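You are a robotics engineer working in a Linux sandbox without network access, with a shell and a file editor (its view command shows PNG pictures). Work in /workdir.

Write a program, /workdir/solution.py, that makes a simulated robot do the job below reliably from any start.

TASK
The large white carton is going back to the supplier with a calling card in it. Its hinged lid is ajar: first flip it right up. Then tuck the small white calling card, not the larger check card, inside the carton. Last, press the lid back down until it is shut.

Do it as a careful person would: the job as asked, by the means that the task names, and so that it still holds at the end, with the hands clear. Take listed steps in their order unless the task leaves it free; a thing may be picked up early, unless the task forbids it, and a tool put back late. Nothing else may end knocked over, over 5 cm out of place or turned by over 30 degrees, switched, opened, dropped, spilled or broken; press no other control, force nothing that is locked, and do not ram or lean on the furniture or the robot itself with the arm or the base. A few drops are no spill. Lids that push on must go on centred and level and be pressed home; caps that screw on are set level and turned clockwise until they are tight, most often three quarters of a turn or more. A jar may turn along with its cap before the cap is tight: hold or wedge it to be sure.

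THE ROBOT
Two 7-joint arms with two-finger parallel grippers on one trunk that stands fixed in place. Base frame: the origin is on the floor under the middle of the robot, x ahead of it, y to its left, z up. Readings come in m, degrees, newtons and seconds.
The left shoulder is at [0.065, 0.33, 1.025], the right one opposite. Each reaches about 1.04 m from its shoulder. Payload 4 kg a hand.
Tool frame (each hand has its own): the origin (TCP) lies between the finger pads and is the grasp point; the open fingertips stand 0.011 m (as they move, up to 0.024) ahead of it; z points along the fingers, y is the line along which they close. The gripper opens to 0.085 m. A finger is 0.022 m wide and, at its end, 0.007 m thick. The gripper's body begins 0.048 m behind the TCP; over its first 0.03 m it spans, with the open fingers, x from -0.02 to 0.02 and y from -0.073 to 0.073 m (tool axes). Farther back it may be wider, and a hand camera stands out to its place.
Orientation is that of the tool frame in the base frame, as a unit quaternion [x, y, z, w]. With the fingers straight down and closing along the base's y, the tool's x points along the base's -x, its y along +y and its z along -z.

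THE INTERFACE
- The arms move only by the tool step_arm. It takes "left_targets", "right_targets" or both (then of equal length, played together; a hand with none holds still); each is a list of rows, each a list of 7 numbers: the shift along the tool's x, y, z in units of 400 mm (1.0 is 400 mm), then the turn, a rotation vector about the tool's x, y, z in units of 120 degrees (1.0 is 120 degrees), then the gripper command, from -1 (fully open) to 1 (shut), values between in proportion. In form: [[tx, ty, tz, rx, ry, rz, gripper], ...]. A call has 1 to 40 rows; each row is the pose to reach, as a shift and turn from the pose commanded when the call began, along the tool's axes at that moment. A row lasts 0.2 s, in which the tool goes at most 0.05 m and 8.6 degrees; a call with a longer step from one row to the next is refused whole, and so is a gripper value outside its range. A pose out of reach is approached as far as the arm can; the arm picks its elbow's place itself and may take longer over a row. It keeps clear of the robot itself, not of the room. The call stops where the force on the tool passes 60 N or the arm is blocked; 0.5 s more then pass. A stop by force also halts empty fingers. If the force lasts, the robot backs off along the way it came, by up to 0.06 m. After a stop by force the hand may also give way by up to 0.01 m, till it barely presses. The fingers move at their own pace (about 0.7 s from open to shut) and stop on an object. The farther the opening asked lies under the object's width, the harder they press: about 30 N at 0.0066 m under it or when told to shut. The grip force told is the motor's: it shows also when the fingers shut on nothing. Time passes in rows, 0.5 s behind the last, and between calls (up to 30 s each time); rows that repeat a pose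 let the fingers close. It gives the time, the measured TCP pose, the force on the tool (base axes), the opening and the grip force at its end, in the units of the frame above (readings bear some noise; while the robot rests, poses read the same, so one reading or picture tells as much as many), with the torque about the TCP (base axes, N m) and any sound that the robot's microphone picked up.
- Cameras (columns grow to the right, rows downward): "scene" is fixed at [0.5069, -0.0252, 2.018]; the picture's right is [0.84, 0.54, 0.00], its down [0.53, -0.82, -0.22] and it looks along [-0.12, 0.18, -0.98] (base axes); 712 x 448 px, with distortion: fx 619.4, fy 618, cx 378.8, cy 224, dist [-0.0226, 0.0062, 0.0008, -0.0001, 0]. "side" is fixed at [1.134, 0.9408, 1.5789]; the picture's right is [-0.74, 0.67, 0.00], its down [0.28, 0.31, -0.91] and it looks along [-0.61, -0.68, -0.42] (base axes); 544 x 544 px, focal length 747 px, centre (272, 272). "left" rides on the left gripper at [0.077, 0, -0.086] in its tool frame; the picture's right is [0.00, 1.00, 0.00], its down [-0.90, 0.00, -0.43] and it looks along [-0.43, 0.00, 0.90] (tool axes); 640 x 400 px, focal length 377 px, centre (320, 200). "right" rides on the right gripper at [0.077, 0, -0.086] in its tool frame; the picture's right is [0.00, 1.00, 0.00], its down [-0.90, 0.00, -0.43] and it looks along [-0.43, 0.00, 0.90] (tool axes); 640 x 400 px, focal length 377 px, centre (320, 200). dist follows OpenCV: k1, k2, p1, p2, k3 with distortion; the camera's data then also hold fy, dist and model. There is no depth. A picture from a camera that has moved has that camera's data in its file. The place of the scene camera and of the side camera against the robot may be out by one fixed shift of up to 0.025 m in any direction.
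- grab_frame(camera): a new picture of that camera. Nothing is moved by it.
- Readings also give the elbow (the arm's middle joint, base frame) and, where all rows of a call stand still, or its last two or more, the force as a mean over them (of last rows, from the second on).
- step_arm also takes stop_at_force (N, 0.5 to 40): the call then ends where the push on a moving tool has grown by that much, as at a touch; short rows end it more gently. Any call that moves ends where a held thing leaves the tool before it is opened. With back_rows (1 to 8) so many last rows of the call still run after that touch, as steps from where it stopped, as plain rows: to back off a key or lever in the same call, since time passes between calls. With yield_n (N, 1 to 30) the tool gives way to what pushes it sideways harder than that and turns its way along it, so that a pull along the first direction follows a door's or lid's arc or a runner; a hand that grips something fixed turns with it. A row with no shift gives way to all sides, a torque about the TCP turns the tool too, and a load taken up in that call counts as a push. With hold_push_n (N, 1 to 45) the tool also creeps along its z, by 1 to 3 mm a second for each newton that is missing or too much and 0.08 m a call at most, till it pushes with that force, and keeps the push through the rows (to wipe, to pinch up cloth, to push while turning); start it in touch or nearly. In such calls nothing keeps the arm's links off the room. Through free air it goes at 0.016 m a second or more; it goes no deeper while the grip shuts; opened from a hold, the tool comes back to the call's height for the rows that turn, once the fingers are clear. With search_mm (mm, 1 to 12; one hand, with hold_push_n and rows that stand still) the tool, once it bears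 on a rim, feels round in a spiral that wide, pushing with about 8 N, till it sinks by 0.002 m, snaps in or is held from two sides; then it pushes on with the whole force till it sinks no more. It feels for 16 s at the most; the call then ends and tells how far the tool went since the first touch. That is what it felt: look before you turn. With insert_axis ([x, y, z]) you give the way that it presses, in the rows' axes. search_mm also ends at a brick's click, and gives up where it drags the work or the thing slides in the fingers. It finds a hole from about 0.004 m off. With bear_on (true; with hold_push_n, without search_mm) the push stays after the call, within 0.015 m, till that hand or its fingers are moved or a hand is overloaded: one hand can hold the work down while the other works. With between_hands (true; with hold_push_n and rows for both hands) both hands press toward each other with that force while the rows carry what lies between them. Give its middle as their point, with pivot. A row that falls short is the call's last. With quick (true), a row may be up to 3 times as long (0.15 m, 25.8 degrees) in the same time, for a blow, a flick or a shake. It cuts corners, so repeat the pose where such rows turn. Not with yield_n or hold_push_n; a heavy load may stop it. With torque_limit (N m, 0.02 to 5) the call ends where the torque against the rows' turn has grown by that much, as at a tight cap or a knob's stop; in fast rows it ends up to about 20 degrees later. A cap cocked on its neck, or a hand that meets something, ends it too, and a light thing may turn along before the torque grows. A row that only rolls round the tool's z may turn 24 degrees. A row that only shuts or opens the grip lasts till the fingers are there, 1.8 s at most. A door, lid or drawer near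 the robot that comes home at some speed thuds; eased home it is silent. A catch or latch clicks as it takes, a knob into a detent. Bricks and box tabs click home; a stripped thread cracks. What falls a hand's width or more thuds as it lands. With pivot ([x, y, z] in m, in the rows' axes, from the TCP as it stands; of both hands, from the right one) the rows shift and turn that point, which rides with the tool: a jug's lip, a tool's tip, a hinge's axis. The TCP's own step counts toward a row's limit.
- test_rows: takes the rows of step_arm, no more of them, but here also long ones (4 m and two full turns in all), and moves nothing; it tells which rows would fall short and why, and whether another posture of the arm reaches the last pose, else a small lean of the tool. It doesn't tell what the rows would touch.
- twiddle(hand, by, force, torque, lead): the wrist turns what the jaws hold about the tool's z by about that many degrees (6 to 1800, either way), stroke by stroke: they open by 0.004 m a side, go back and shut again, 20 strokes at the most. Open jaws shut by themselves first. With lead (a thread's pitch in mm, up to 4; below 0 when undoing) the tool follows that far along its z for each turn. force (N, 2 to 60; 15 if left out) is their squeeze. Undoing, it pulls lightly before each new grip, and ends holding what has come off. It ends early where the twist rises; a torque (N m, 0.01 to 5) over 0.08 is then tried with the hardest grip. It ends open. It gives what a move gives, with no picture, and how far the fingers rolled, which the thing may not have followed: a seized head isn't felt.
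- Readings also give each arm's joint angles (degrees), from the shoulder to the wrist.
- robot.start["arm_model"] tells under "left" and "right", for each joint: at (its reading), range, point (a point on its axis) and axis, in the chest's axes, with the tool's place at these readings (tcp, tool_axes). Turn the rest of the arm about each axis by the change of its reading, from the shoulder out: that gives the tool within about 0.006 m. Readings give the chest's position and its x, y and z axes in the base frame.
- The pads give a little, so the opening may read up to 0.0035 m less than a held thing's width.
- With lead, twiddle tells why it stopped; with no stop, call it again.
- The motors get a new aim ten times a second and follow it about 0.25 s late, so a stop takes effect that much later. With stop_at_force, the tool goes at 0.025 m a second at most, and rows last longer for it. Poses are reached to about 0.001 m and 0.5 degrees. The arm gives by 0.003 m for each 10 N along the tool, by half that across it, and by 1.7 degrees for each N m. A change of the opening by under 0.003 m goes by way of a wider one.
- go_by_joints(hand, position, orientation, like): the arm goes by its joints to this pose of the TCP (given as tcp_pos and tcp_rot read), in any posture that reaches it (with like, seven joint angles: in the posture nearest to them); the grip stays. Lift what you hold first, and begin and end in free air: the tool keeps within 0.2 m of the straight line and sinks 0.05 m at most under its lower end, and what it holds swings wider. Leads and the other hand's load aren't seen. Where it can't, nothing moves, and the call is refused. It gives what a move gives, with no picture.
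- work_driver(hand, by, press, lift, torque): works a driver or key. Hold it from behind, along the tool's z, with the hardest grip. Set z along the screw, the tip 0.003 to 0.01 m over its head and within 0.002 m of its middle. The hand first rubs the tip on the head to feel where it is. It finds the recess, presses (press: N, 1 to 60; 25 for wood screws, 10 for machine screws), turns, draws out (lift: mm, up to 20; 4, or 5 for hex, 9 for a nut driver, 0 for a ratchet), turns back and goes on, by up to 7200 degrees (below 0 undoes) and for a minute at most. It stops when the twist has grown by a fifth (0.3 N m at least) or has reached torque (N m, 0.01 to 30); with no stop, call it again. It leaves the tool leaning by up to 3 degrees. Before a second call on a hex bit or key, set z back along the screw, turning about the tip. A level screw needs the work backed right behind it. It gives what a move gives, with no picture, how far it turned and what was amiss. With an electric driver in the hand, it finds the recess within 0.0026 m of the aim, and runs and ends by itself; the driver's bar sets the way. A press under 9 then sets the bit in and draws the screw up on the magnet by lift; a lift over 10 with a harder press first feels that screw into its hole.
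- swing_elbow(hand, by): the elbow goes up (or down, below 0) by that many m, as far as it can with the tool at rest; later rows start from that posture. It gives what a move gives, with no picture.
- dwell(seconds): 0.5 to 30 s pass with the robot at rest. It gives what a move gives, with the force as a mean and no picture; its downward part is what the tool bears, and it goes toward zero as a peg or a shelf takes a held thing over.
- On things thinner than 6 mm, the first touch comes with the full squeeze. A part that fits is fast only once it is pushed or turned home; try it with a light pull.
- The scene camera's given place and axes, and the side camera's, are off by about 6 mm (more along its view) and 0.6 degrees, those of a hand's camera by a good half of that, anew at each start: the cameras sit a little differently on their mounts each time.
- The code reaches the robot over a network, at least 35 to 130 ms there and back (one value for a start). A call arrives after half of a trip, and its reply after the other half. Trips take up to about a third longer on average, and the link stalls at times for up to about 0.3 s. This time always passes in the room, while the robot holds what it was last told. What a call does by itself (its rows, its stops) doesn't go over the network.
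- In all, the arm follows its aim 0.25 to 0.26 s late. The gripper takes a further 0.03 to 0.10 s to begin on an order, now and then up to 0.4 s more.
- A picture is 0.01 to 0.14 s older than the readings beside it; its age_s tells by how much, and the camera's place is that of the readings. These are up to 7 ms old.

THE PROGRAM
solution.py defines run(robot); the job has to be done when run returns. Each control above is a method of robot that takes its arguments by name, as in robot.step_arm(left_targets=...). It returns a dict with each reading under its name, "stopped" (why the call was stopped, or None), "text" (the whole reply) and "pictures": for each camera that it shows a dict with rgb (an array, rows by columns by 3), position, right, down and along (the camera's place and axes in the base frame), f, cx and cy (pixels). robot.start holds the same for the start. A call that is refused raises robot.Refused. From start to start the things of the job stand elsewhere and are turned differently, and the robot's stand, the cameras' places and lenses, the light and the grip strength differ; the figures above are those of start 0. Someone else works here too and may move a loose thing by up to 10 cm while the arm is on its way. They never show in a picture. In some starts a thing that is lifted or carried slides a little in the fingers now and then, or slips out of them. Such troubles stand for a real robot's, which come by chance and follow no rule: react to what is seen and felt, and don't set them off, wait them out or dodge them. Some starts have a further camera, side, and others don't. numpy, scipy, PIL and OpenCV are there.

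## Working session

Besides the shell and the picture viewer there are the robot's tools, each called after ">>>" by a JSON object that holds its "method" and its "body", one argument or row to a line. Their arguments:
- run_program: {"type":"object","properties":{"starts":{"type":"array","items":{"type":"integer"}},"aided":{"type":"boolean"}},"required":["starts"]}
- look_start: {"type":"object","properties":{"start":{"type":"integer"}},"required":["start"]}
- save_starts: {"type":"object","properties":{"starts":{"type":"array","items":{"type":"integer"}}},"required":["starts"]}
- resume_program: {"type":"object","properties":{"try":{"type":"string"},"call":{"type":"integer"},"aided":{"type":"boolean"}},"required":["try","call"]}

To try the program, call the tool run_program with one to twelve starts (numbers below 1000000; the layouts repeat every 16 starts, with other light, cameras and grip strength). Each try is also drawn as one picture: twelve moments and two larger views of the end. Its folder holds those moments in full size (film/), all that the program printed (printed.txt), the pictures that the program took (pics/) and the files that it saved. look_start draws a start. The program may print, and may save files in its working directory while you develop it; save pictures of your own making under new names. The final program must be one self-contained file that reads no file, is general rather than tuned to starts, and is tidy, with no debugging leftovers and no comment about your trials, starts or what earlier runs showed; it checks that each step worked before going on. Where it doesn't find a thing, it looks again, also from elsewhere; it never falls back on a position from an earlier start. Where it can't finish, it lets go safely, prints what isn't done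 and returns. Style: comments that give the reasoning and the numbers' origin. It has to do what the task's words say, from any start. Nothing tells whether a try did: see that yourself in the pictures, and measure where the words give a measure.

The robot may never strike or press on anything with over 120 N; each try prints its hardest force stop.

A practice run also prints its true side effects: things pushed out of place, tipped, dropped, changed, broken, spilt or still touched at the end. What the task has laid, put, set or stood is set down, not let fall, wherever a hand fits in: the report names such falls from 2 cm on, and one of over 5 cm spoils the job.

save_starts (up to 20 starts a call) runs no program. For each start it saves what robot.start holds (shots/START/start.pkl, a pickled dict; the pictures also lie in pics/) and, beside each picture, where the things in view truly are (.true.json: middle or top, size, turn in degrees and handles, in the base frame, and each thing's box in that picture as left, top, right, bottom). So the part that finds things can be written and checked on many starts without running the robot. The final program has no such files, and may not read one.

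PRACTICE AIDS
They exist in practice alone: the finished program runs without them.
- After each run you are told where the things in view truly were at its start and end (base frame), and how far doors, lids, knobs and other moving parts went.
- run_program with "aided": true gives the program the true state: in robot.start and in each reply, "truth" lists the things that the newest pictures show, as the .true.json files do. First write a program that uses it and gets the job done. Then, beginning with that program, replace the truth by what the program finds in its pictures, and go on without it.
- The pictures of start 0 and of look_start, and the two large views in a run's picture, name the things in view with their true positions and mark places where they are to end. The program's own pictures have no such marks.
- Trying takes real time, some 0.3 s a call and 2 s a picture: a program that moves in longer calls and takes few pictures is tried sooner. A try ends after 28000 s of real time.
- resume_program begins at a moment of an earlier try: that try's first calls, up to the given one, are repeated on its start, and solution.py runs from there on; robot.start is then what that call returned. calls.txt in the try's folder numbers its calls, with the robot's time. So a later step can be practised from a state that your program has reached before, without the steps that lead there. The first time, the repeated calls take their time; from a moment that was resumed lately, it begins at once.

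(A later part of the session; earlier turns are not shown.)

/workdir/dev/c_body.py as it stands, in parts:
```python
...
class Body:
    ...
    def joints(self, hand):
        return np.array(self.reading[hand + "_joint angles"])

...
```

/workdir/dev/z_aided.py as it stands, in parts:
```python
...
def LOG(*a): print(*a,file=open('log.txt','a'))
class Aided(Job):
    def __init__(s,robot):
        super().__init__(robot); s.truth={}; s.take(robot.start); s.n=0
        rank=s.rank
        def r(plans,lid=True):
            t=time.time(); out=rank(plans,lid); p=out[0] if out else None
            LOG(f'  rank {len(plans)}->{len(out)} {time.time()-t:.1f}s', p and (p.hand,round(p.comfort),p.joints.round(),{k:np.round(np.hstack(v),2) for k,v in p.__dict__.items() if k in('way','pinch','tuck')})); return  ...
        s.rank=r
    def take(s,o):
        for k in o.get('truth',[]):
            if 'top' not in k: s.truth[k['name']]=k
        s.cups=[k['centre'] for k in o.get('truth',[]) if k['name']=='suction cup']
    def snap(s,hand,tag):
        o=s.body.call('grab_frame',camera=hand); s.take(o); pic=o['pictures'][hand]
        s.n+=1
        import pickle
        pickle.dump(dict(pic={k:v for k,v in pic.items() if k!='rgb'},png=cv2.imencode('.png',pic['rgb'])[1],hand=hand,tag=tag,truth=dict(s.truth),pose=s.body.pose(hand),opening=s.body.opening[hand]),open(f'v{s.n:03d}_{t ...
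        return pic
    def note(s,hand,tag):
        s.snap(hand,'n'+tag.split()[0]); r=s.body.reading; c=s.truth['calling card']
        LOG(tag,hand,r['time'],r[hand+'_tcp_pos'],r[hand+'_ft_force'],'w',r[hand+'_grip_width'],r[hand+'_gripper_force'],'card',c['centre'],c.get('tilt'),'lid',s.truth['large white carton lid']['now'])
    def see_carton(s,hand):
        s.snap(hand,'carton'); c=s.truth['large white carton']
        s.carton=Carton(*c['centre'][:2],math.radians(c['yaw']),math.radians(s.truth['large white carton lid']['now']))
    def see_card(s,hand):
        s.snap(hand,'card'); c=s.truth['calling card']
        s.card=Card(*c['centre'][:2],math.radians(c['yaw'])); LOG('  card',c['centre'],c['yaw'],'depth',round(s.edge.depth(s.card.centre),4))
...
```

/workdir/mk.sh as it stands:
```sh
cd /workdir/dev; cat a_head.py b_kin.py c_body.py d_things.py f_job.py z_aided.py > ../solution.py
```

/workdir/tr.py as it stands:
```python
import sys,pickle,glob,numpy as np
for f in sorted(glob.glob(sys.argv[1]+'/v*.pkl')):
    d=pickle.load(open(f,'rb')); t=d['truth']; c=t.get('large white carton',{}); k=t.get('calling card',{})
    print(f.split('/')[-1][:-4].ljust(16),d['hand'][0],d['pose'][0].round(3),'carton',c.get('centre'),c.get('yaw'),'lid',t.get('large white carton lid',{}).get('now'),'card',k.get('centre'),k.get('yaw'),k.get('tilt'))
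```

```bash
cd /workdir; for s in 9 12; do echo == $s; cut -c1-230 runs/014_start$s/log.txt; done; for s in 11 13 14; do echo == $s; python tr.py runs/014_start$s | sed -n '9,40p' | cut -c1-170 | grep -A4 -B1 -E "pinched" | head -7; done
```

```text
== 9
  rank 1->1 0.0s ('left', 28, array([-104.,  -11.,  -94.,   64.,  -18.,   89.,    2.]), {})
  rank 1->1 0.0s ('right', 29, array([71.,  8., 67., 63., -9., 88., -9.]), {})
edge [np.float64(0.39899999999999997), np.float64(0.39999999999999997)] 0.4
  rank 72->30 2.1s ('right', 35, array([ 49.,  37.,  48.,  80., -89.,  79.,  12.]), {'way': array([-1.  ,  0.  ,  0.52, -1.  ,  1.  ])})
  rank 200->120 2.4s ('right', 18, array([ 89.,  51., -10., 106., -92., -99., -67.]), {'way': array([ 0.12,  0.  , -1.  ])})
  rank 144->58 1.0s ('left', 20, array([146., -31., 117.,  64.,  20.,  97., -18.]), {'way': array([-1.  ,  0.14,  0.  , -1.57])})
  rank 64->58 6.4s ('left', 15, array([ 94.,  48.,   0., 119.,  67.,  95., -78.]), {'pinch': array([ 0.08,  0.35, -1.  ]), 'tuck': array([-1.  ,  0.14,  0.  , -1.57])})
  rank 72->59 1.8s ('left', 22, array([ -3.,  45., -61.,  63.,  39.,  91.,  42.]), {'way': array([-0.  , -0.  ,  0.  ,  4.71])})
  card [0.557, 0.109, 0.93] -179.0 depth 0.157
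  card [0.437, 0.095, 0.93] -161.0 depth 0.037
  rank 72->72 1.0s ('left', 39, array([ -5.,  30., -57.,  86.,  25.,  78., -24.]), {'way': array([-0.  , -0.  ,  0.  ,  5.76])})
  card [0.437, 0.095, 0.93] -161.0 depth 0.037
  card [0.409, 0.083, 0.93] -160.0 depth 0.009
  rank 14->14 0.6s ('left', 15, array([ 94.,  48.,   0., 119.,  67.,  95., -78.]), {'pinch': array([ 0.08,  0.35, -1.  ]), 'tuck': array([-1.  ,  0.14,  0.  , -1.57])})
  rank 200->120 1.6s ('right', 18, array([ 89.,  51., -10., 106.,  88.,  99., -67.]), {'way': array([0.12, 0.  , 1.  ])})
  rank 144->58 0.4s ('left', 20, array([146., -31., 117.,  64.,  20.,  97., -18.]), {'way': array([-1.  ,  0.14,  0.  , -1.57])})
  rank 64->58 1.9s ('left', 15, array([ 94.,  48.,   0., 119.,  67.,  95., -78.]), {'pinch': array([ 0.08,  0.35, -1.  ]), 'tuck': array([-1.  ,  0.14,  0.  , -1.57])})
  rank 72->72 0.6s ('left', 44, array([  9.,  22., -35.,  90.,  13.,  73., -46.]), {'way': array([-0., -0.,  0.,  0.])})
  card [0.409, 0.083, 0.93] -160.0 depth 0.009
  card [0.407, 0.083, 0.93] -160.0 depth 0.007
  rank 14->14 0.4s ('left', 15, array([ 94.,  48.,   0., 119.,  67.,  95., -78.]), {'pinch': array([ 0.08,  0.35, -1.  ]), 'tuck': array([-1.  ,  0.14,  0.  , -1.57])})
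== 12
  rank 1->1 0.0s ('left', 30, array([ 10.,   3.,   0.,  64.,   0.,  87., -11.]), {})
  rank 1->1 0.0s ('right', 30, array([ 17.,   4.,  -0.,  63.,   3.,  87., -18.]), {})
edge [np.float64(0.40299999999999997), np.float64(0.40299999999999997)] 0.4
  rank 72->30 1.9s ('right', 24, array([128., -78.,  40., 122.,  60.,  63.,  77.]), {'way': array([1.  , 0.  , 0.52, 1.  , 1.  ])})
  rank 200->28 1.2s ('left', 18, array([ 89.,  54.,  -9.,  97.,  90.,  99., -61.]), {'way': array([-0.16,  0.  , -1.  ])})
  rank 144->95 0.9s ('left', 18, array([  5.,  33., -58.,  58.,  22.,  97., 141.]), {'way': array([ 1.  , -0.14,  0.  , -1.57])})
  rank 112->93 9.2s ('left', 16, array([ 89.,  54.,  -9.,  97.,  90.,  99., -61.]), {'pinch': array([-0.16,  0.  , -1.  ]), 'tuck': array([ 1.  , -0.14,  0.  , -1.57])})
  rank 72->55 2.0s ('right', 30, array([ -7.,  29., -42.,  82.,  19.,  77., 144.]), {'way': array([ 0.  , -0.  ,  0.  ,  3.14])})
  card [0.495, -0.174, 0.93] 10.0 depth 0.095
  card [0.557, -0.107, 0.93] 12.0 depth 0.157
  rank 12->1 0.2s ('right', 7, array([ -16.,   73., -122.,   96.,  -89., -107.,    8.]), {'way': array([ 0.18, -0.4 ,  0.  ,  4.71])})
  rank 160->24 1.1s ('left', 18, array([ 89.,  54.,  -9.,  97.,  90.,  99., -61.]), {'way': array([-0.16,  0.  , -1.  ])})
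  rank 144->95 0.6s ('right', 19, array([ 16.,  35., -55.,  53.,  27.,  96., 107.]), {'way': array([-1.  ,  0.14,  0.  , -1.57])})
  rank 80->78 2.5s ('left', 16, array([ 89.,  54.,  -9.,  97.,  90.,  99., -61.]), {'pinch': array([-0.16,  0.  , -1.  ]), 'tuck': array([ 1.  , -0.14,  0.  , -1.57])})
  rank 12->1 0.2s ('right', 7, array([ -16.,   73., -122.,   96.,  -89., -107.,    8.]), {'way': array([ 0.18, -0.4 ,  0.  ,  4.71])})
== 11
v017_nedge       l [ 0.426 -0.12   0.931] carton [0.638, 0.091, 0.985] -76.0 lid 143.4 card [0.459, -0.12, 0.93] 180.0 0
v018_npinched    l [ 0.424 -0.12   0.931] carton [0.638, 0.091, 0.985] -76.0 lid 143.4 card [0.459, -0.12, 0.931] 180.0 0
v019_nlifted     l [ 0.486 -0.119  1.003] carton [0.638, 0.091, 0.985] -76.0 lid 143.4 card [0.521, -0.119, 1.003] 180.0 0
v020_card        r [ 0.533 -0.118  1.014] carton [0.638, 0.091, 0.985] -76.0 lid 143.4 card [0.549, -0.108, 0.93] -166.0 0
v021_card        r [ 0.561 -0.105  1.014] carton [0.638, 0.091, 0.985] -76.0 lid 143.4 card [0.549, -0.108, 0.93] -166.0 0
v022_card        r [ 0.502 -0.12   1.009] carton [0.638, 0.091, 0.985] -76.0 lid 143.4 card [0.49, -0.12, 0.93] -179.0 0
--
== 13
v015_nedge       l [ 0.424 -0.307  0.931] carton [0.516, -0.079, 0.985] -175.0 lid 142.7 card [0.459, -0.321, 0.93] -22.0 0
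v016_npinched    l [ 0.422 -0.305  0.932] carton [0.516, -0.079, 0.985] -175.0 lid 142.7 card [0.459, -0.321, 0.932] -22.0 0
v017_nlifted     l [ 0.48  -0.328  1.002] carton [0.516, -0.079, 0.985] -175.0 lid 142.7 card [0.516, -0.344, 1.002] -22.0 0
v018_card        r [ 0.527 -0.349  1.014] carton [0.516, -0.079, 0.985] -175.0 lid 142.7 card [0.546, -0.327, 0.93] 154.0 180
v019_card        r [ 0.557 -0.332  1.014] carton [0.516, -0.079, 0.985] -175.0 lid 142.7 card [0.546, -0.327, 0.93] 154.0 180
v020_card        r [ 0.498 -0.338  1.01 ] carton [0.516, -0.079, 0.985] -175.0 lid 142.7 card [0.49, -0.333, 0.93] 159.0 180
--
== 14
v017_nedge       l [ 0.376 -0.119  0.931] carton [0.492, 0.36, 0.985] -7.0 lid 144.3 card [0.409, -0.119, 0.93] -180.0 0
v018_npinched    l [ 0.374 -0.119  0.932] carton [0.492, 0.36, 0.985] -7.0 lid 144.3 card [0.409, -0.119, 0.932] -180.0 0
v019_nlifted     l [ 0.436 -0.118  1.002] carton [0.492, 0.36, 0.985] -7.0 lid 144.3 card [0.471, -0.119, 1.002] 180.0 0
v020_carton      l [0.454 0.024 1.133] carton [0.492, 0.36, 0.985] -7.0 lid 144.3 card [0.471, 0.023, 1.102] 178.0 62
v021_card        l [0.483 0.022 1.014] carton [0.492, 0.36, 0.985] -7.0 lid 144.3 card [0.522, 0.134, 0.93] -3.0 180
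v022_card        l [0.534 0.133 1.015] carton [0.492, 0.36, 0.985] -7.0 lid 144.3 card [0.522, 0.134, 0.93] -3.0 180
--
```

```bash
cd /workdir && grep -hE "^(floor|released|out|pinched)" runs/01[34]_*/log.txt | sed -E 's/\] \[/] F[/' | awk '{print}' | cut -c1-150 | sort -s -k1,1 | awk '{ $1=$1; print }' | sed -E 's/(left|right) [0-9.]+ \[[^]]*\]//' | cut -c1-110
```

```text
floor True -0.0015  F[0.9, -0.6, 0.8] w 0.0006 21.7 card [0.518, 0.359, 0.963] 74 lid 145.0
floor True -0.0026  F[-0.1, -0.7, -1.0] w 0.0005 25.6 card [0.614, 0.168, 0.964] 74 lid 150.0
floor True -0.0023  F[0.2, -0.2, -0.9] w 0.0004 13.9 card [0.542, 0.352, 0.965] 74 lid 143.3
floor True -0.0016  F[-0.3, -0.5, 0.9] w 0.0005 20.6 card [0.53, 0.176, 0.964] 82 lid 141.7
floor True -0.0026  F[-0.2, -0.4, 0.7] w 0.0006 22.9 card [0.571, 0.184, 0.964] 82 lid 145.0
floor True -0.0026  F[0.2, 0.1, 0.7] w 0.0008 15.3 card [0.65, 0.074, 0.967] 98 lid 143.4
floor True -0.0044  F[0.0, 0.5, 0.7] w 0.0002 30.3 card [0.53, -0.084, 0.966] 106 lid 142.8
floor True -0.0028  F[0.2, -0.3, 1.3] w 0.0005 12.2 card [0.51, 0.358, 0.964] 82 lid 144.3
floor True 0.0012  F[-0.3, 0.4, 0.0] w 0.0004 21.9 card [0.586, 0.121, 0.964] 82 lid 143.7
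floor True -0.0015  F[-0.1, 0.8, 0.4] w 0.0005 24.1 card [0.596, 0.087, 0.967] 98 lid 145.0
floor True -0.0020  F[0.3, -0.3, 0.6] w 0.0003 13.8 card [0.5, 0.052, 0.964] 82 lid 144.5
floor True -0.0019  F[0.8, -0.3, 0.6] w 0.0002 32.5 card [0.554, 0.222, 0.964] 98 lid 143.4
floor True -0.0002  F[-0.3, -0.1, 0.6] w 0.0003 24.9 card [0.53, 0.119, 0.964] 98 lid 144.4
floor True -0.0083  F[-0.4, -0.6, 1.0] w 0.0003 26.6 card [0.535, -0.102, 0.967] 98 lid 144.0
out  F[-1.1, 0.0, 0.9] w 0.0082 0.0 card [0.513, 0.354, 0.962] 67 lid 145.7
out  F[1.0, 0.3, -0.1] w 0.0081 0.1 card [0.607, 0.164, 0.962] 69 lid 150.0
out  F[-0.1, -0.3, 0.4] w 0.008 0.2 card [0.542, 0.345, 0.962] 68 lid 144.0
out  F[-0.5, 0.3, 0.2] w 0.008 0.2 card [0.522, 0.177, 0.962] 67 lid 141.7
out  F[-0.2, 0.1, 0.3] w 0.0081 0.0 card [0.564, 0.179, 0.961] 66 lid 145.1
out  F[0.3, 0.6, -0.2] w 0.008 0.0 card [0.655, 0.083, 0.96] 130 lid 143.5
out  F[0.4, 0.6, -0.4] w 0.008 0.1 card [0.526, -0.089, 0.962] 112 lid 142.8
out  F[-0.1, 1.0, -0.7] w 0.008 0.1 card [0.502, 0.359, 0.962] 67 lid 144.4
out  F[-1.0, -0.3, 0.6] w 0.008 0.1 card [0.582, 0.128, 0.962] 67 lid 143.9
out  F[1.2, -0.4, -0.3] w 0.0081 0.0 card [0.606, 0.092, 0.96] 130 lid 145.1
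out  F[-0.2, 0.3, -0.1] w 0.0083 0.0 card [0.499, 0.06, 0.962] 66 lid 144.6
out  F[0.2, -0.3, 0.5] w 0.0081 0.0 card [0.547, 0.226, 0.962] 113 lid 143.5
out  F[0.6, -0.1, -0.8] w 0.0079 0.1 card [0.524, 0.124, 0.962] 113 lid 144.4
out  F[-0.1, -0.3, 0.3] w 0.0082 0.0 card [0.545, -0.099, 0.96] 130 lid 144.1
pinched  F[-0.1, -0.6, -0.4] w 0.0006 21.5 card [0.408, -0.079, 0.931] 0 lid 145.0
pinched  F[0.1, 0.5, 0.1] w 0.0005 25.5 card [0.509, -0.201, 0.932] 0 lid 150.0
pinched  F[-0.1, -0.4, -0.8] w 0.0004 14.7 card [0.458, -0.04, 0.931] 1 lid 143.3
pinched  F[-0.5, 0.9, 0.3] w 0.0005 20.6 card [0.459, -0.12, 0.932] 0 lid 141.6
pinched  F[0.5, -0.3, -0.1] w 0.0006 22.3 card [0.409, -0.081, 0.931] 0 lid 145.0
pinched  F[-0.5, 0.1, 0.3] w 0.0 15.6 card [0.459, -0.12, 0.931] 0 lid 143.4
pinched  F[0.8, 0.6, -0.3] w 0.0008 15.7 card [0.46, -0.119, 0.932] 0 lid 143.4
pinched  F[-0.7, 0.0, 0.0] w 0.0003 29.5 card [0.459, -0.321, 0.932] 0 lid 142.7
pinched  F[-0.2, 0.0, 0.0] w 0.0002 29.1 card [0.457, -0.323, 0.932] 180 lid 142.7
pinched  F[0.0, 0.6, -0.6] w 0.0005 11.5 card [0.409, -0.119, 0.932] 0 lid 144.3
pinched  F[0.1, -0.4, 0.4] w 0.0005 12.2 card [0.41, -0.08, 0.931] 180 lid 144.3
pinched  F[-0.2, -0.3, 0.7] w 0.0004 22.6 card [0.506, -0.12, 0.931] 0 lid 143.7
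pinched  F[0.3, 0.5, 0.6] w 0.0005 23.4 card [0.46, -0.118, 0.932] 0 lid 145.0
pinched  F[0.2, 0.6, 0.0] w 0.0003 13.7 card [0.459, -0.162, 0.933] 0 lid 144.5
pinched  F[0.4, -1.4, -0.1] w 0.0002 32.4 card [0.457, -0.241, 0.932] 0 lid 143.4
pinched  F[0.3, 0.0, 0.6] w 0.0003 24.6 card [0.408, -0.16, 0.932] 0 lid 144.3
pinched  F[0.9, -0.6, -0.4] w 0.0003 27.5 card [0.46, -0.284, 0.932] 0 lid 144.0
released  F[0.2, 0.3, 3.0] w 0.0077 0.0 card [0.516, 0.357, 0.963] 74 lid 145.7
released  F[0.3, 0.9, 2.9] w 0.0076 0.0 card [0.611, 0.166, 0.963] 75 lid 150.0
released  F[0.3, -0.2, 3.8] w 0.0074 0.1 card [0.542, 0.349, 0.963] 74 lid 144.0
released  F[-0.3, -0.3, -0.3] w 0.008 0.1 card [0.528, 0.176, 0.963] 78 lid 141.7
released  F[-0.3, -0.3, 0.0] w 0.0081 0.0 card [0.57, 0.183, 0.963] 78 lid 145.1
released  F[-0.9, -1.0, 0.1] w 0.008 0.0 card [0.657, 0.077, 0.963] 101 lid 143.5
released  F[0.2, -0.5, -0.1] w 0.008 0.1 card [0.528, -0.089, 0.963] 107 lid 142.8
released  F[-0.4, -0.1, 0.5] w 0.008 0.0 card [0.508, 0.358, 0.963] 79 lid 144.3
released  F[-0.1, 0.7, 0.6] w 0.008 0.0 card [0.585, 0.123, 0.963] 78 lid 143.8
released  F[0.3, 0.1, -0.5] w 0.0081 0.0 card [0.603, 0.086, 0.964] 100 lid 145.1
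released  F[-0.2, -0.4, 0.1] w 0.0083 0.1 card [0.5, 0.054, 0.963] 78 lid 144.6
released  F[0.4, 0.4, -0.1] w 0.0081 0.0 card [0.552, 0.223, 0.963] 102 lid 143.5
released  F[0.1, 0.6, -0.1] w 0.0079 0.0 card [0.528, 0.12, 0.963] 102 lid 144.4
released  F[0.2, -0.3, -0.3] w 0.0082 0.0 card [0.542, -0.104, 0.963] 101 lid 144.1
```

```bash
cd /workdir && sed -n 36,75p runs/014_start9/calls.txt | cut -c1-200 | tr '\n' ';'; echo; sed -n 25,45p runs/014_start12/calls.txt | tr '\n' ';'; python - <<'E'
s=open('dev/z_aided.py').read()
s=s.replace("        s.rank=r\n","""        s.rank=r
        call=s.body.call
        def c(control,**kw):
            try: o=call(control,**kw)
            except Hitch as h:
                LOG('REFUSED',h,np.round(kw.get('like',0))); raise
            if control=='test_rows' and 'fall short' in o['text']: LOG('TEST',len(list(kw.values())[0]),o['text'][:500],s.body.joints(list(kw)[0].split('_')[0]))
            elif control=='go_by_joints':
                d=np.abs(s.body.joints(kw['hand'])-kw['like']).max()
                if d>8: LOG('POSTURE',np.round(kw['like']),s.body.joints(kw['hand']))
            return o
        s.body.call=c
        tr=s.body.travel
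        def t(hand,pose,joints,room):
            try: tr(hand,pose,joints,room)
            except Hitch as h:
                LOG('TRAVEL',h,s.body.joints(hand),joints.round()); raise
        s.body.travel=t
""")
open('dev/z_aided.py','w').write(s)
E
sh mk.sh
```

```text
36 72.1 s step_arm;37 76.9 s step_arm;38 81.6 s step_arm;39 83.0 s step_arm;40 84.0 s step_arm;41 84.1 s grab_frame;42 87.8 s go_by_joints;43 87.9 s test_rows;44 88.0 s grab_frame;45 89.2 s step_arm;46 91.2 s step_arm;47 92.4 s step_arm;48 95.2 s step_arm;49 96.6 s step_arm;50 97.6 s step_arm;51 97.8 s grab_frame;52 100.9 s go_by_joints;53 108.6 s go_by_joints;54 108.7 s test_rows;55 108.8 s grab_frame;56 110.1 s step_arm;57 112.0 s step_arm;58 113.2 s step_arm;59 114.0 s step_arm;60 115.5 s step_arm;61 116.5 s step_arm;62 116.6 s grab_frame;63 120.3 s go_by_joints;
25 49.3 s step_arm;26 49.5 s grab_frame;27 59.7 s go_by_joints;28 63.4 s go_by_joints;29 63.5 s test_rows;30 63.6 s grab_frame;31 64.9 s step_arm;32 66.8 s step_arm;33 68.0 s step_arm;34 72.5 s step_arm;35 73.9 s step_arm;36 74.9 s step_arm;37 75.0 s grab_frame;38 78.1 s go_by_joints;39 80.6 s go_by_joints;
```

>>> {"method": "run_program", "body": {
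  "starts": [9],
  "aided": true
}}

```text
start 9: the program ran to its end; ended at 196 s after 122 calls; force stops 0; side effects: none; picture: runs/015_start9/film.png
truly, at the start (base frame, m): large white carton lid middle [0.524, 0.302, 1.059], turned to 19.1 degrees (shut 0.0, open 150.0); calling card middle [0.557, 0.109, 0.93], turned -179.0 degrees; large white carton middle [0.525, 0.302, 0.985], turned 86.0 degrees; top right drawer middle [0.579, -0.345, 0.798], slid to 0.0 (shut 0.0, open 0.38); pass tray middle [0.716, -0.26, 0.955], turned -90.0 degrees; undersized dummy cheese middle [0.716, -0.46, 0.947], turned -90.0 degrees; round dummy cheese middle [0.726, -0.215, 0.954], turned -90.0 degrees; reject tray middle [0.716, -0.5, 0.955], turned -90.0 degrees; ash grey dummy cheese middle [0.686, -0.085, 0.947], turned -90.0 degrees
truly, at the end (base frame, m): large white carton lid middle [0.526, 0.303, 1.042], turned to -0.0 degrees (shut 0.0, open 150.0); calling card middle [0.525, 0.293, 0.962], turned 85.0 degrees; large white carton middle [0.524, 0.303, 0.985], turned 85.0 degrees
truly, parts that move: large white carton lid turns from 0 (shut) to 150 (open) degrees: 19.1 at the start, -0 to 143.7 on the way, -0 at the end; top right drawer slides from 0 (shut) to 380 (open) mm: 0 at the start, 0 to 0 on the way, 0 at the end
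While trying to tuck the card in: no arm can reach to the card's overhanging end
```

```bash
cd /workdir && cut -c1-330 runs/015_start9/log.txt | head -40
```

```text
  rank 1->1 0.0s ('left', 28, array([-104.,  -11.,  -94.,   64.,  -18.,   89.,    2.]), {})
  rank 1->1 0.0s ('right', 29, array([71.,  8., 67., 63., -9., 88., -9.]), {})
edge [np.float64(0.39899999999999997), np.float64(0.39999999999999997)] 0.4
  rank 72->30 1.7s ('right', 35, array([ 49.,  37.,  48.,  80., -89.,  79.,  12.]), {'way': array([-1.  ,  0.  ,  0.52, -1.  ,  1.  ])})
  rank 200->120 1.2s ('right', 18, array([ 89.,  51., -10., 106., -92., -99., -67.]), {'way': array([ 0.12,  0.  , -1.  ])})
  rank 144->58 0.3s ('left', 20, array([146., -31., 117.,  64.,  20.,  97., -17.]), {'way': array([-1.  ,  0.14,  0.  , -1.57])})
  rank 64->58 1.7s ('left', 15, array([ 94.,  48.,   0., 119.,  67.,  95., -78.]), {'pinch': array([ 0.08,  0.35, -1.  ]), 'tuck': array([-1.  ,  0.14,  0.  , -1.57])})
  rank 72->59 0.7s ('left', 22, array([ -3.,  45., -61.,  63.,  39.,  91.,  42.]), {'way': array([-0.  , -0.  ,  0.  ,  4.71])})
  card [0.557, 0.109, 0.93] -179.0 depth 0.157
  card [0.44, 0.093, 0.93] -161.0 depth 0.04
  rank 72->72 0.5s ('left', 39, array([ -4.,  30., -56.,  86.,  25.,  78., -24.]), {'way': array([-0.  , -0.  ,  0.  ,  5.76])})
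  card [0.44, 0.093, 0.93] -161.0 depth 0.04
  card [0.409, 0.082, 0.93] -160.0 depth 0.009
  rank 14->14 0.4s ('left', 15, array([ 94.,  48.,   0., 119.,  67.,  95., -78.]), {'pinch': array([ 0.08,  0.35, -1.  ]), 'tuck': array([-1.  ,  0.14,  0.  , -1.57])})
REFUSED go_by_joints was refused: it found no way there; nothing moved [ 94.  48.   0. 119.  67.  95. -78.]
TRAVEL go_by_joints was refused: it found no way there; nothing moved [ 41.4  18.2 -40.9 114.8  45.1  82.5 -35.8] [ 94.  48.   0. 119.  67.  95. -78.]
REFUSED go_by_joints was refused: it found no way there; nothing moved [ 94.  48.   0. 119.  67.  95. -78.]
TRAVEL go_by_joints was refused: it found no way there; nothing moved [ 41.4  18.2 -40.9 114.8  45.1  82.5 -35.8] [ 94.  48.   0. 119.  67.  95. -78.]
REFUSED go_by_joints was refused: it found no way there; nothing moved [ 94.  48.   0. 119.  67.  95. -78.]
TRAVEL go_by_joints was refused: it found no way there; nothing moved [ 41.4  18.2 -40.9 114.8  45.1  82.5 -35.8] [ 94.  48.   0. 119.  67.  95. -78.]
REFUSED go_by_joints was refused: it found no way there; nothing moved [ 94.  48.   0. 119.  67.  95. -78.]
TRAVEL go_by_joints was refused: it found no way there; nothing moved [ 41.4  18.2 -40.9 114.8  45.1  82.5 -35.8] [ 94.  48.   0. 119.  67.  95. -78.]
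REFUSED go_by_joints was refused: it found no way there; nothing moved [ 94.  48.   0. 119.  67.  95. -78.]
TRAVEL go_by_joints was refused: it found no way there; nothing moved [ 41.4  18.2 -40.9 114.8  45.1  82.5 -35.8] [ 94.  48.   0. 119.  67.  95. -78.]
  rank 200->120 1.3s ('right', 18, array([ 89.,  51., -10., 106.,  88.,  99., -67.]), {'way': array([0.12, 0.  , 1.  ])})
  rank 144->58 0.4s ('left', 20, array([146., -31., 117.,  64.,  20.,  97., -17.]), {'way': array([-1.  ,  0.14,  0.  , -1.57])})
  rank 64->58 1.7s ('left', 15, array([ 94.,  48.,   0., 119.,  67.,  95., -78.]), {'pinch': array([ 0.08,  0.35, -1.  ]), 'tuck': array([-1.  ,  0.14,  0.  , -1.57])})
  rank 72->72 0.6s ('left', 44, array([  9.,  22., -35.,  89.,  13.,  73., -47.]), {'way': array([-0., -0.,  0.,  0.])})
  card [0.409, 0.082, 0.93] -160.0 depth 0.009
  card [0.408, 0.084, 0.93] -160.0 depth 0.008
  rank 14->14 0.4s ('left', 15, array([ 86.,  48., -10., 119.,  69., 102., -81.]), {'pinch': array([ 0.08,  0.35, -1.  ]), 'tuck': array([-1.  ,  0.14,  0.  , -1.57])})
  card [0.408, 0.084, 0.93] -160.0 depth 0.008
edge left 126.0 [0.3737, 0.0718, 0.9317] [-1.0, -0.9, -0.1] w 0.022 0.0 card [0.408, 0.084, 0.93] 0 lid 143.6
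pinched left 128.3 [0.3716, 0.0714, 0.9317] [0.5, -0.6, 0.6] w 0.0003 22.9 card [0.408, 0.084, 0.932] 0 lid 143.6
lifted left 130.8 [0.4314, 0.0919, 1.001] [0.0, 0.0, -0.3] w 0.0003 22.5 card [0.467, 0.104, 1.001] 0 lid 143.6
over left 136.6 [0.5226, 0.2963, 1.1548] [-0.1, 0.2, -0.1] w 0.0003 22.8 card [0.523, 0.291, 1.117] 98 lid 143.6
mouth left 139.4 [0.5232, 0.2948, 1.0415] [0.5, 0.4, 0.8] w 0.0003 22.6 card [0.523, 0.29, 1.004] 98 lid 143.6
floor True -0.0050 left 144.7 [0.5236, 0.2899, 1.0018] [0.2, 0.2, 0.2] w 0.0003 23.0 card [0.524, 0.285, 0.964] 98 lid 143.6
released left 146.1 [0.5236, 0.2899, 1.0018] [0.2, 0.1, 0.2] w 0.008 0.1 card [0.524, 0.287, 0.963] 102 lid 143.6
out left 149.8 [0.5237, 0.2962, 1.1331] [0.0, -0.5, -0.1] w 0.008 0.1 card [0.524, 0.293, 0.962] 113 lid 143.7
```

```bash
cd /workdir && cat > vp.py <<'E'
import sys,cv2,numpy as np,pickle
# vp.py cols width pkl...
cols=int(sys.argv[1]); W=int(sys.argv[2]); ims=[]
for f in sys.argv[3:]:
    d=pickle.load(open(f,'rb')); im=cv2.imdecode(d['png'],1)[...,::-1].copy()
    im=cv2.resize(im,(W,int(W*0.625)),interpolation=cv2.INTER_AREA)
    cv2.putText(im,f.split('/')[-2][-7:]+' '+f.split('/')[-1][:-4],(3,14),0,0.5,(0,255,255),1); ims.append(im)
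while len(ims)%cols: ims.append(np.zeros_like(ims[0]))
cv2.imwrite('v/m.png',np.vstack([np.hstack(ims[i:i+cols]) for i in range(0,len(ims),cols)]))
E
ls runs/014_start14/v*.pkl | wc -l; python vp.py 5 384 $(ls runs/014_start14/v*.pkl | sed -n '2p;4p;6,7p;9,11p;15,16p;19,23p;26,27p;30,60p' | head -30)
```

```text
45
```

View /workdir/v/m.png

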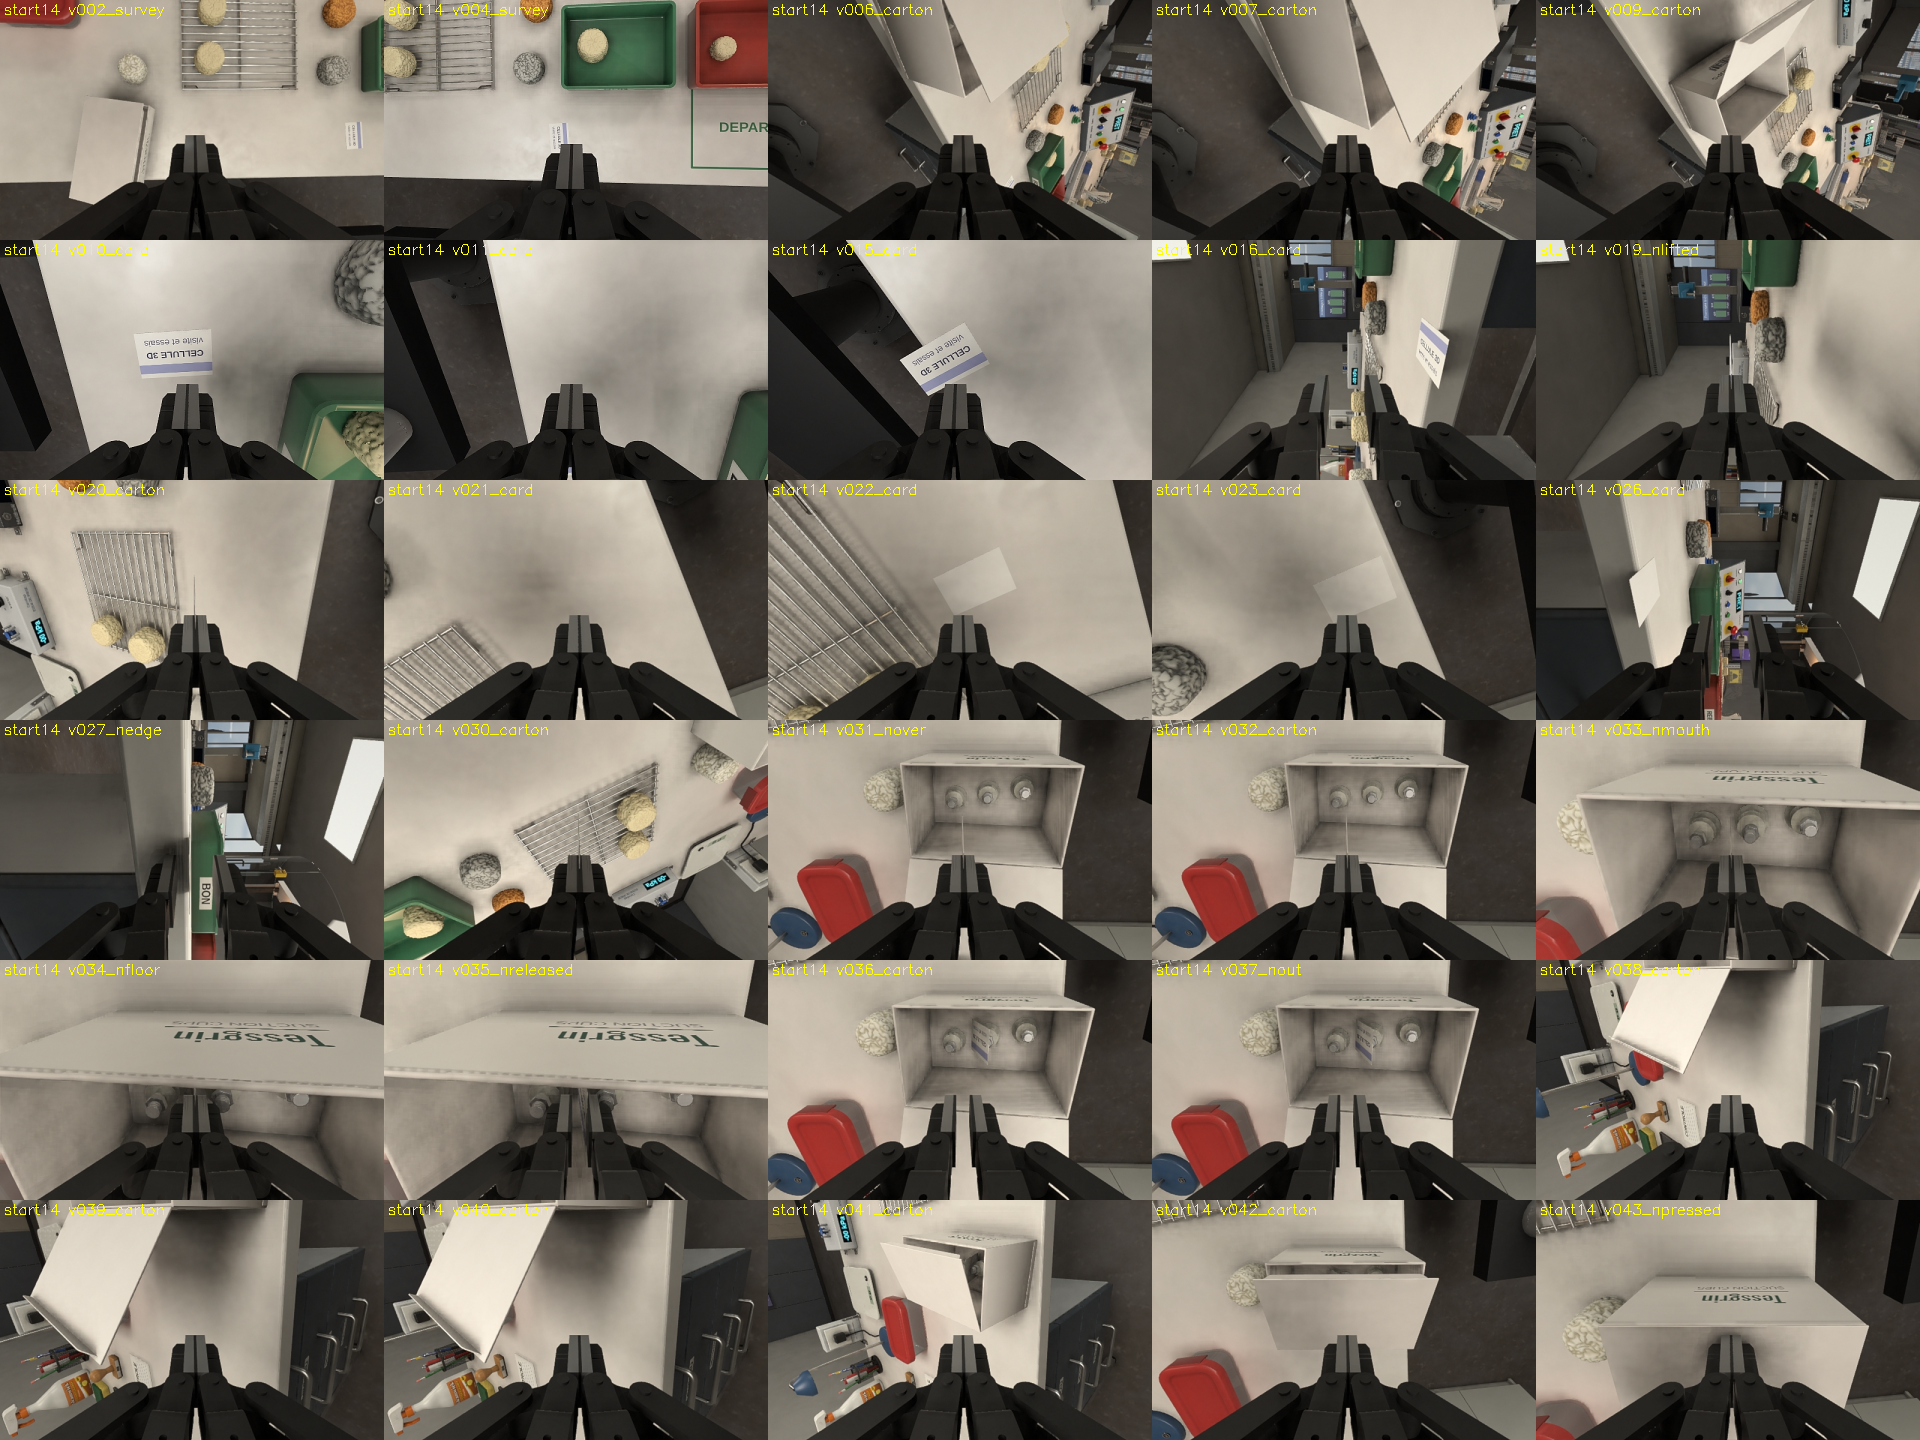

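```bash
cd /workdir && python vp.py 4 480 $(for s in 013_start0 013_start1 013_start2 013_start3 014_start4 014_start5 014_start6 014_start11 014_start13 014_start15; do echo runs/$s/v001_open.pkl runs/$s/v003_open.pkl; done) && cp v/m.png v/m1.png && python - <<'E'
import pickle,cv2,numpy as np
ims=[]
for f,box in (('runs/013_start1/v001_open.pkl',(60,230,240,400)),('runs/013_start1/v002_survey.pkl',(230,200,410,370))):
    d=pickle.load(open(f,'rb')); im=cv2.imdecode(d['png'],1)[...,::-1]
    im=(255*(im/255.)**0.55).astype(np.uint8)
    ims.append(cv2.resize(im[box[1]:box[3],box[0]:box[2]],None,fx=4.5,fy=4.5,interpolation=cv2.INTER_CUBIC))
cv2.imwrite('v/z.png',np.hstack(ims))
E
```

```text
(no output)
```

View /workdir/v/m1.png

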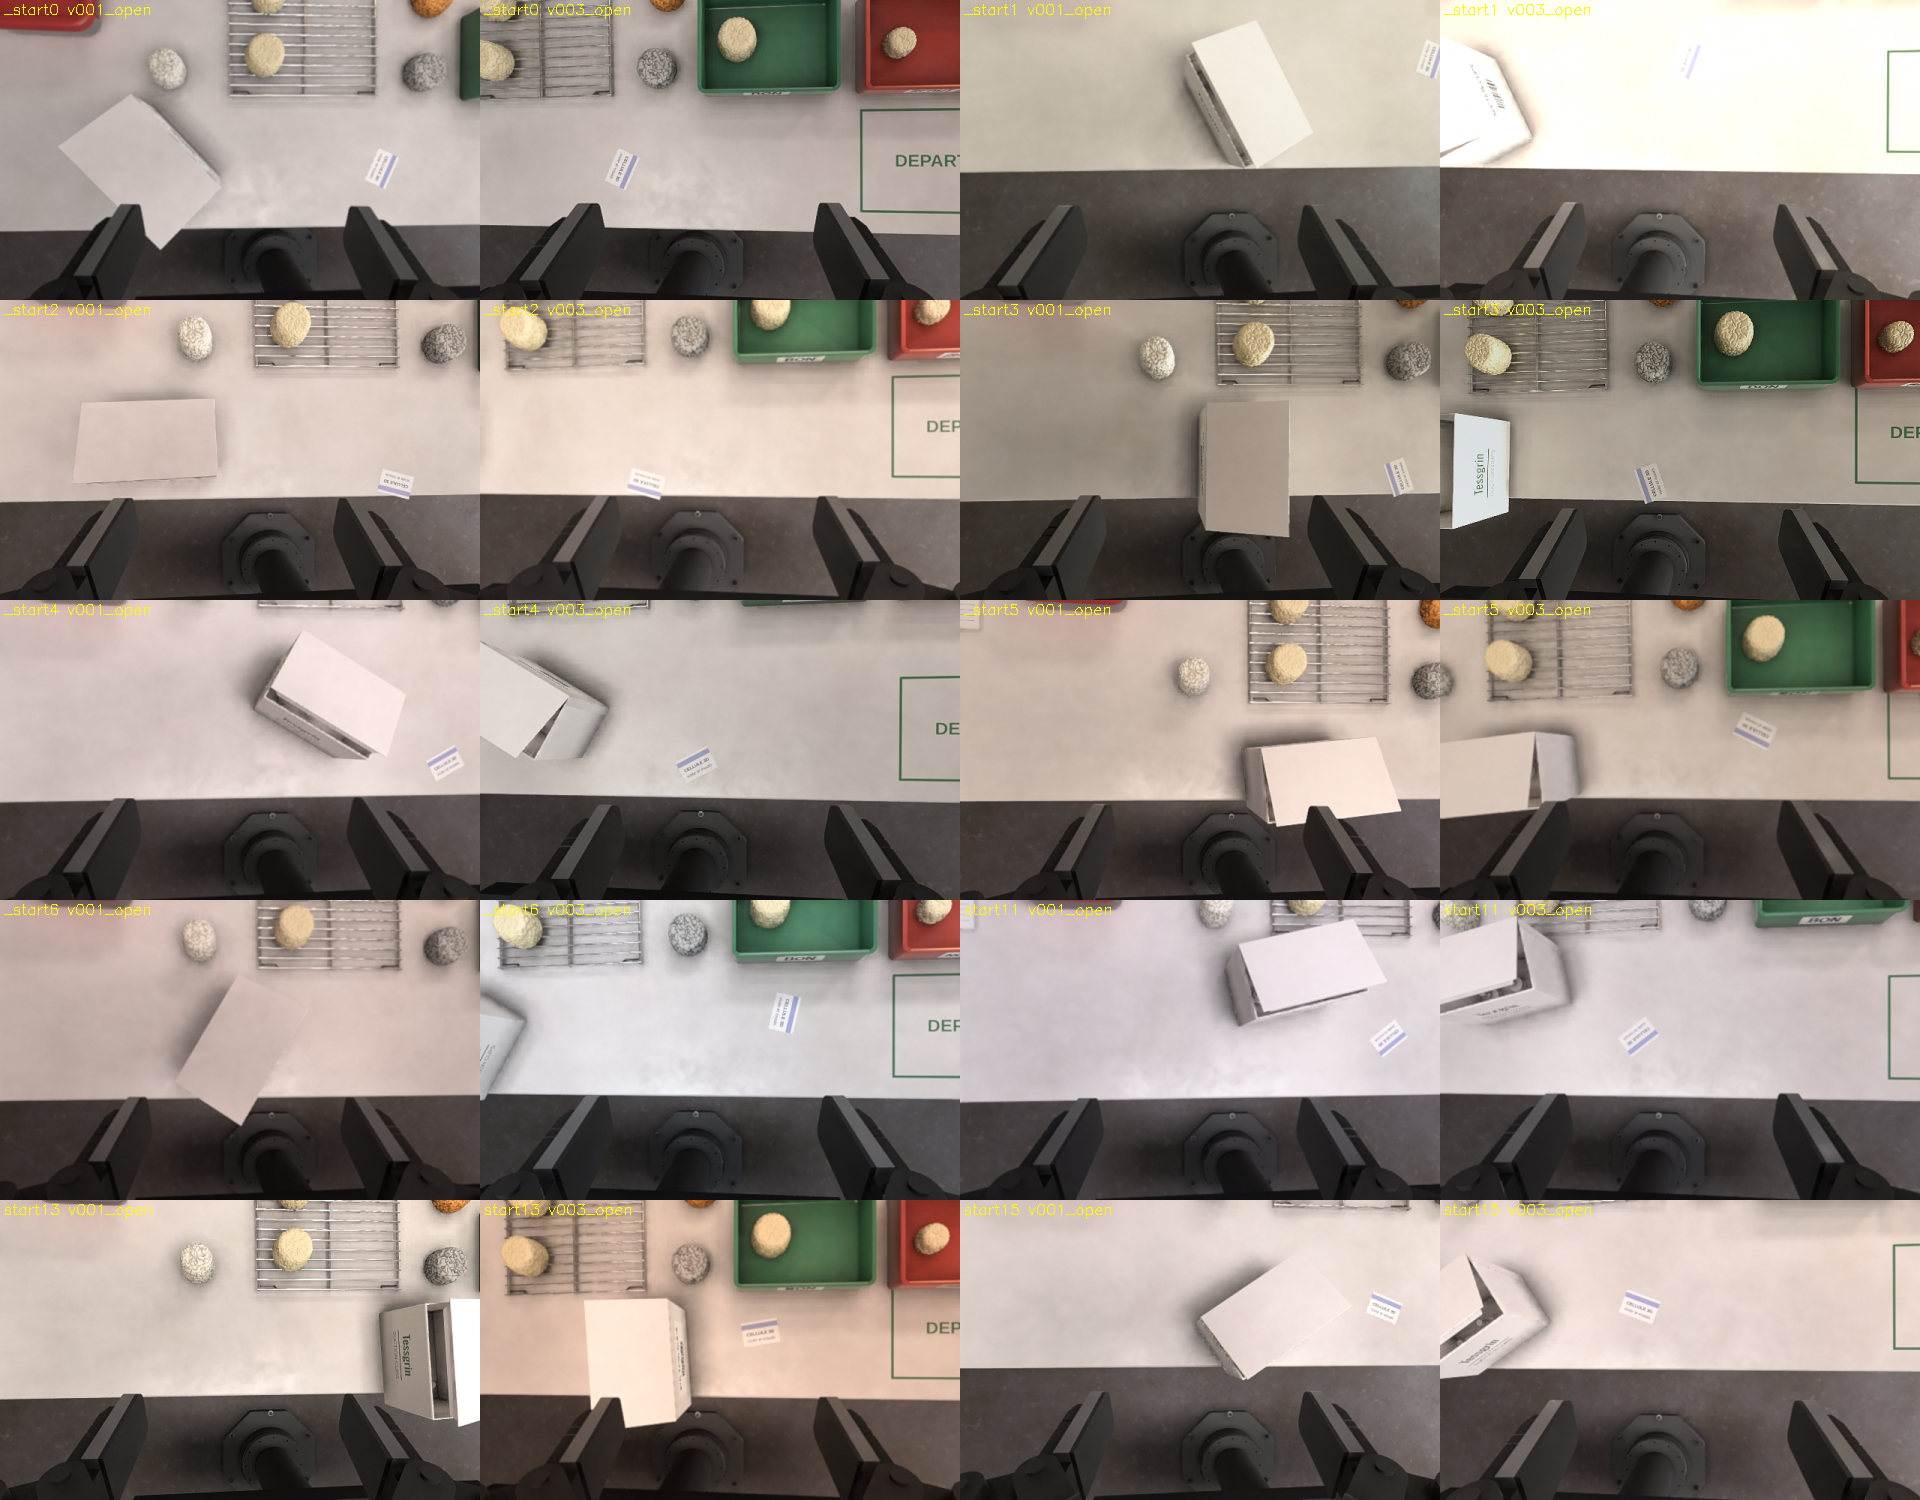

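View /workdir/v/z.png

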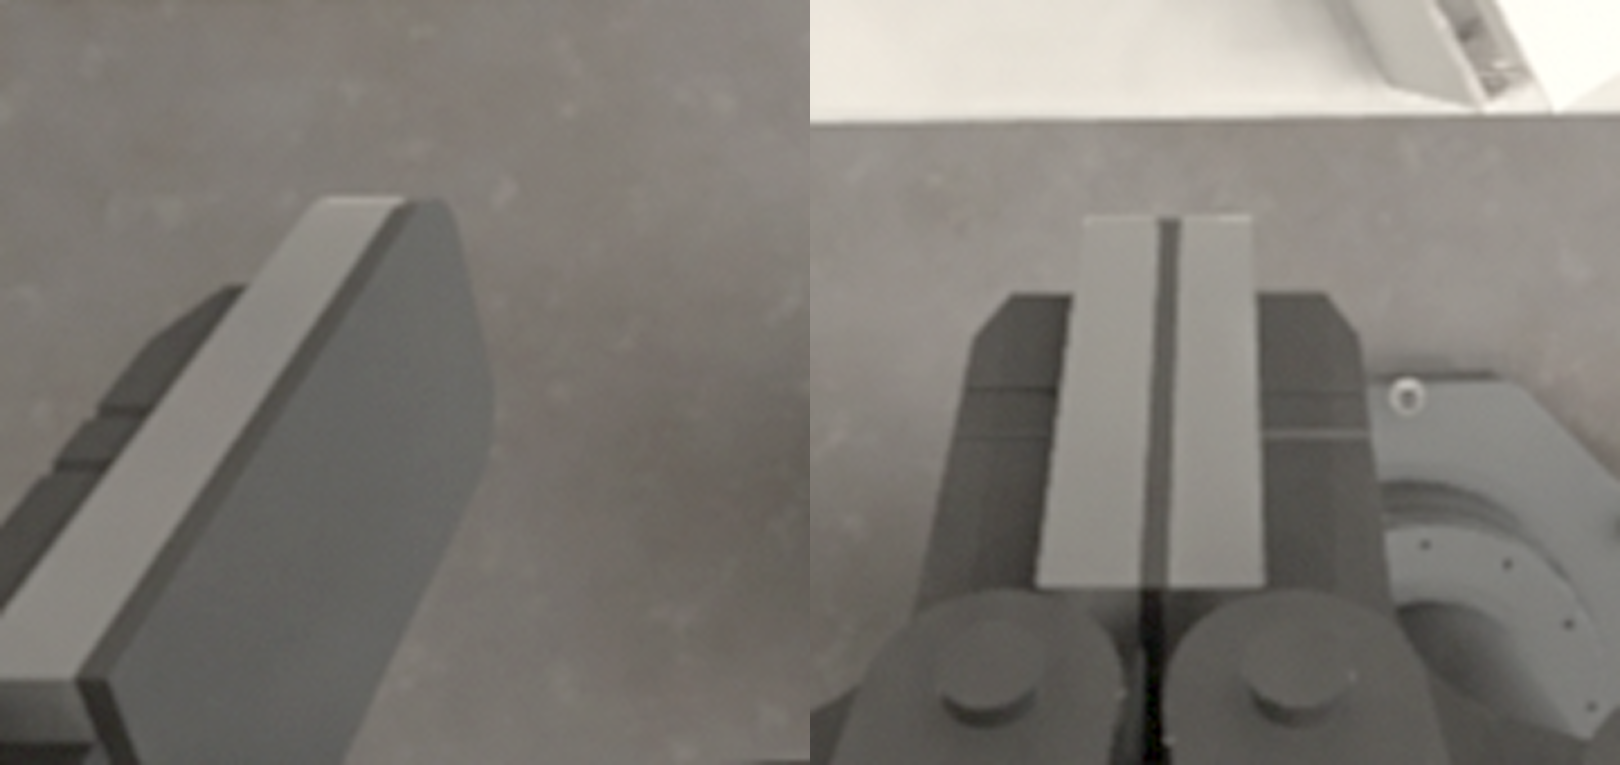

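```bash
cd /workdir && python - <<'E'
import pickle,cv2,numpy as np
ims=[]
for f,box in (('runs/014_start14/v007_carton.pkl',(200,0,640,275)),('runs/014_start14/v009_carton.pkl',(150,0,500,219)),('runs/014_start14/v039_carton.pkl',(0,0,440,275)),('runs/014_start14/v042_carton.pkl',(130,30,530,280))):
    d=pickle.load(open(f,'rb')); im=cv2.imdecode(d['png'],1)[...,::-1]
    ims.append(cv2.resize(im[box[1]:box[3],box[0]:box[2]],(960,600),interpolation=cv2.INTER_CUBIC))
cv2.imwrite('v/z.png',np.vstack([np.hstack(ims[:2]),np.hstack(ims[2:])]))
print(d['pic'],d['pose'])
E
```

```text
{'position': array([0.4807, 0.2648, 1.2592]), 'right': array([-0.9902,  0.1393,  0.0031]), 'down': array([0.1273, 0.895 , 0.4275]), 'along': array([ 0.0569,  0.4237, -0.904 ]), 'f': 376.7, 'cx': 320.0, 'cy': 200.0, 'age_s': 0.052} (array([0.4915, 0.3413, 1.1725]), array([[-0.13962834, -0.99019363, -0.00452832],
       [-0.99019363,  0.13964633, -0.00393454],
       [ 0.00452832,  0.00393454, -0.99998201]]))
```

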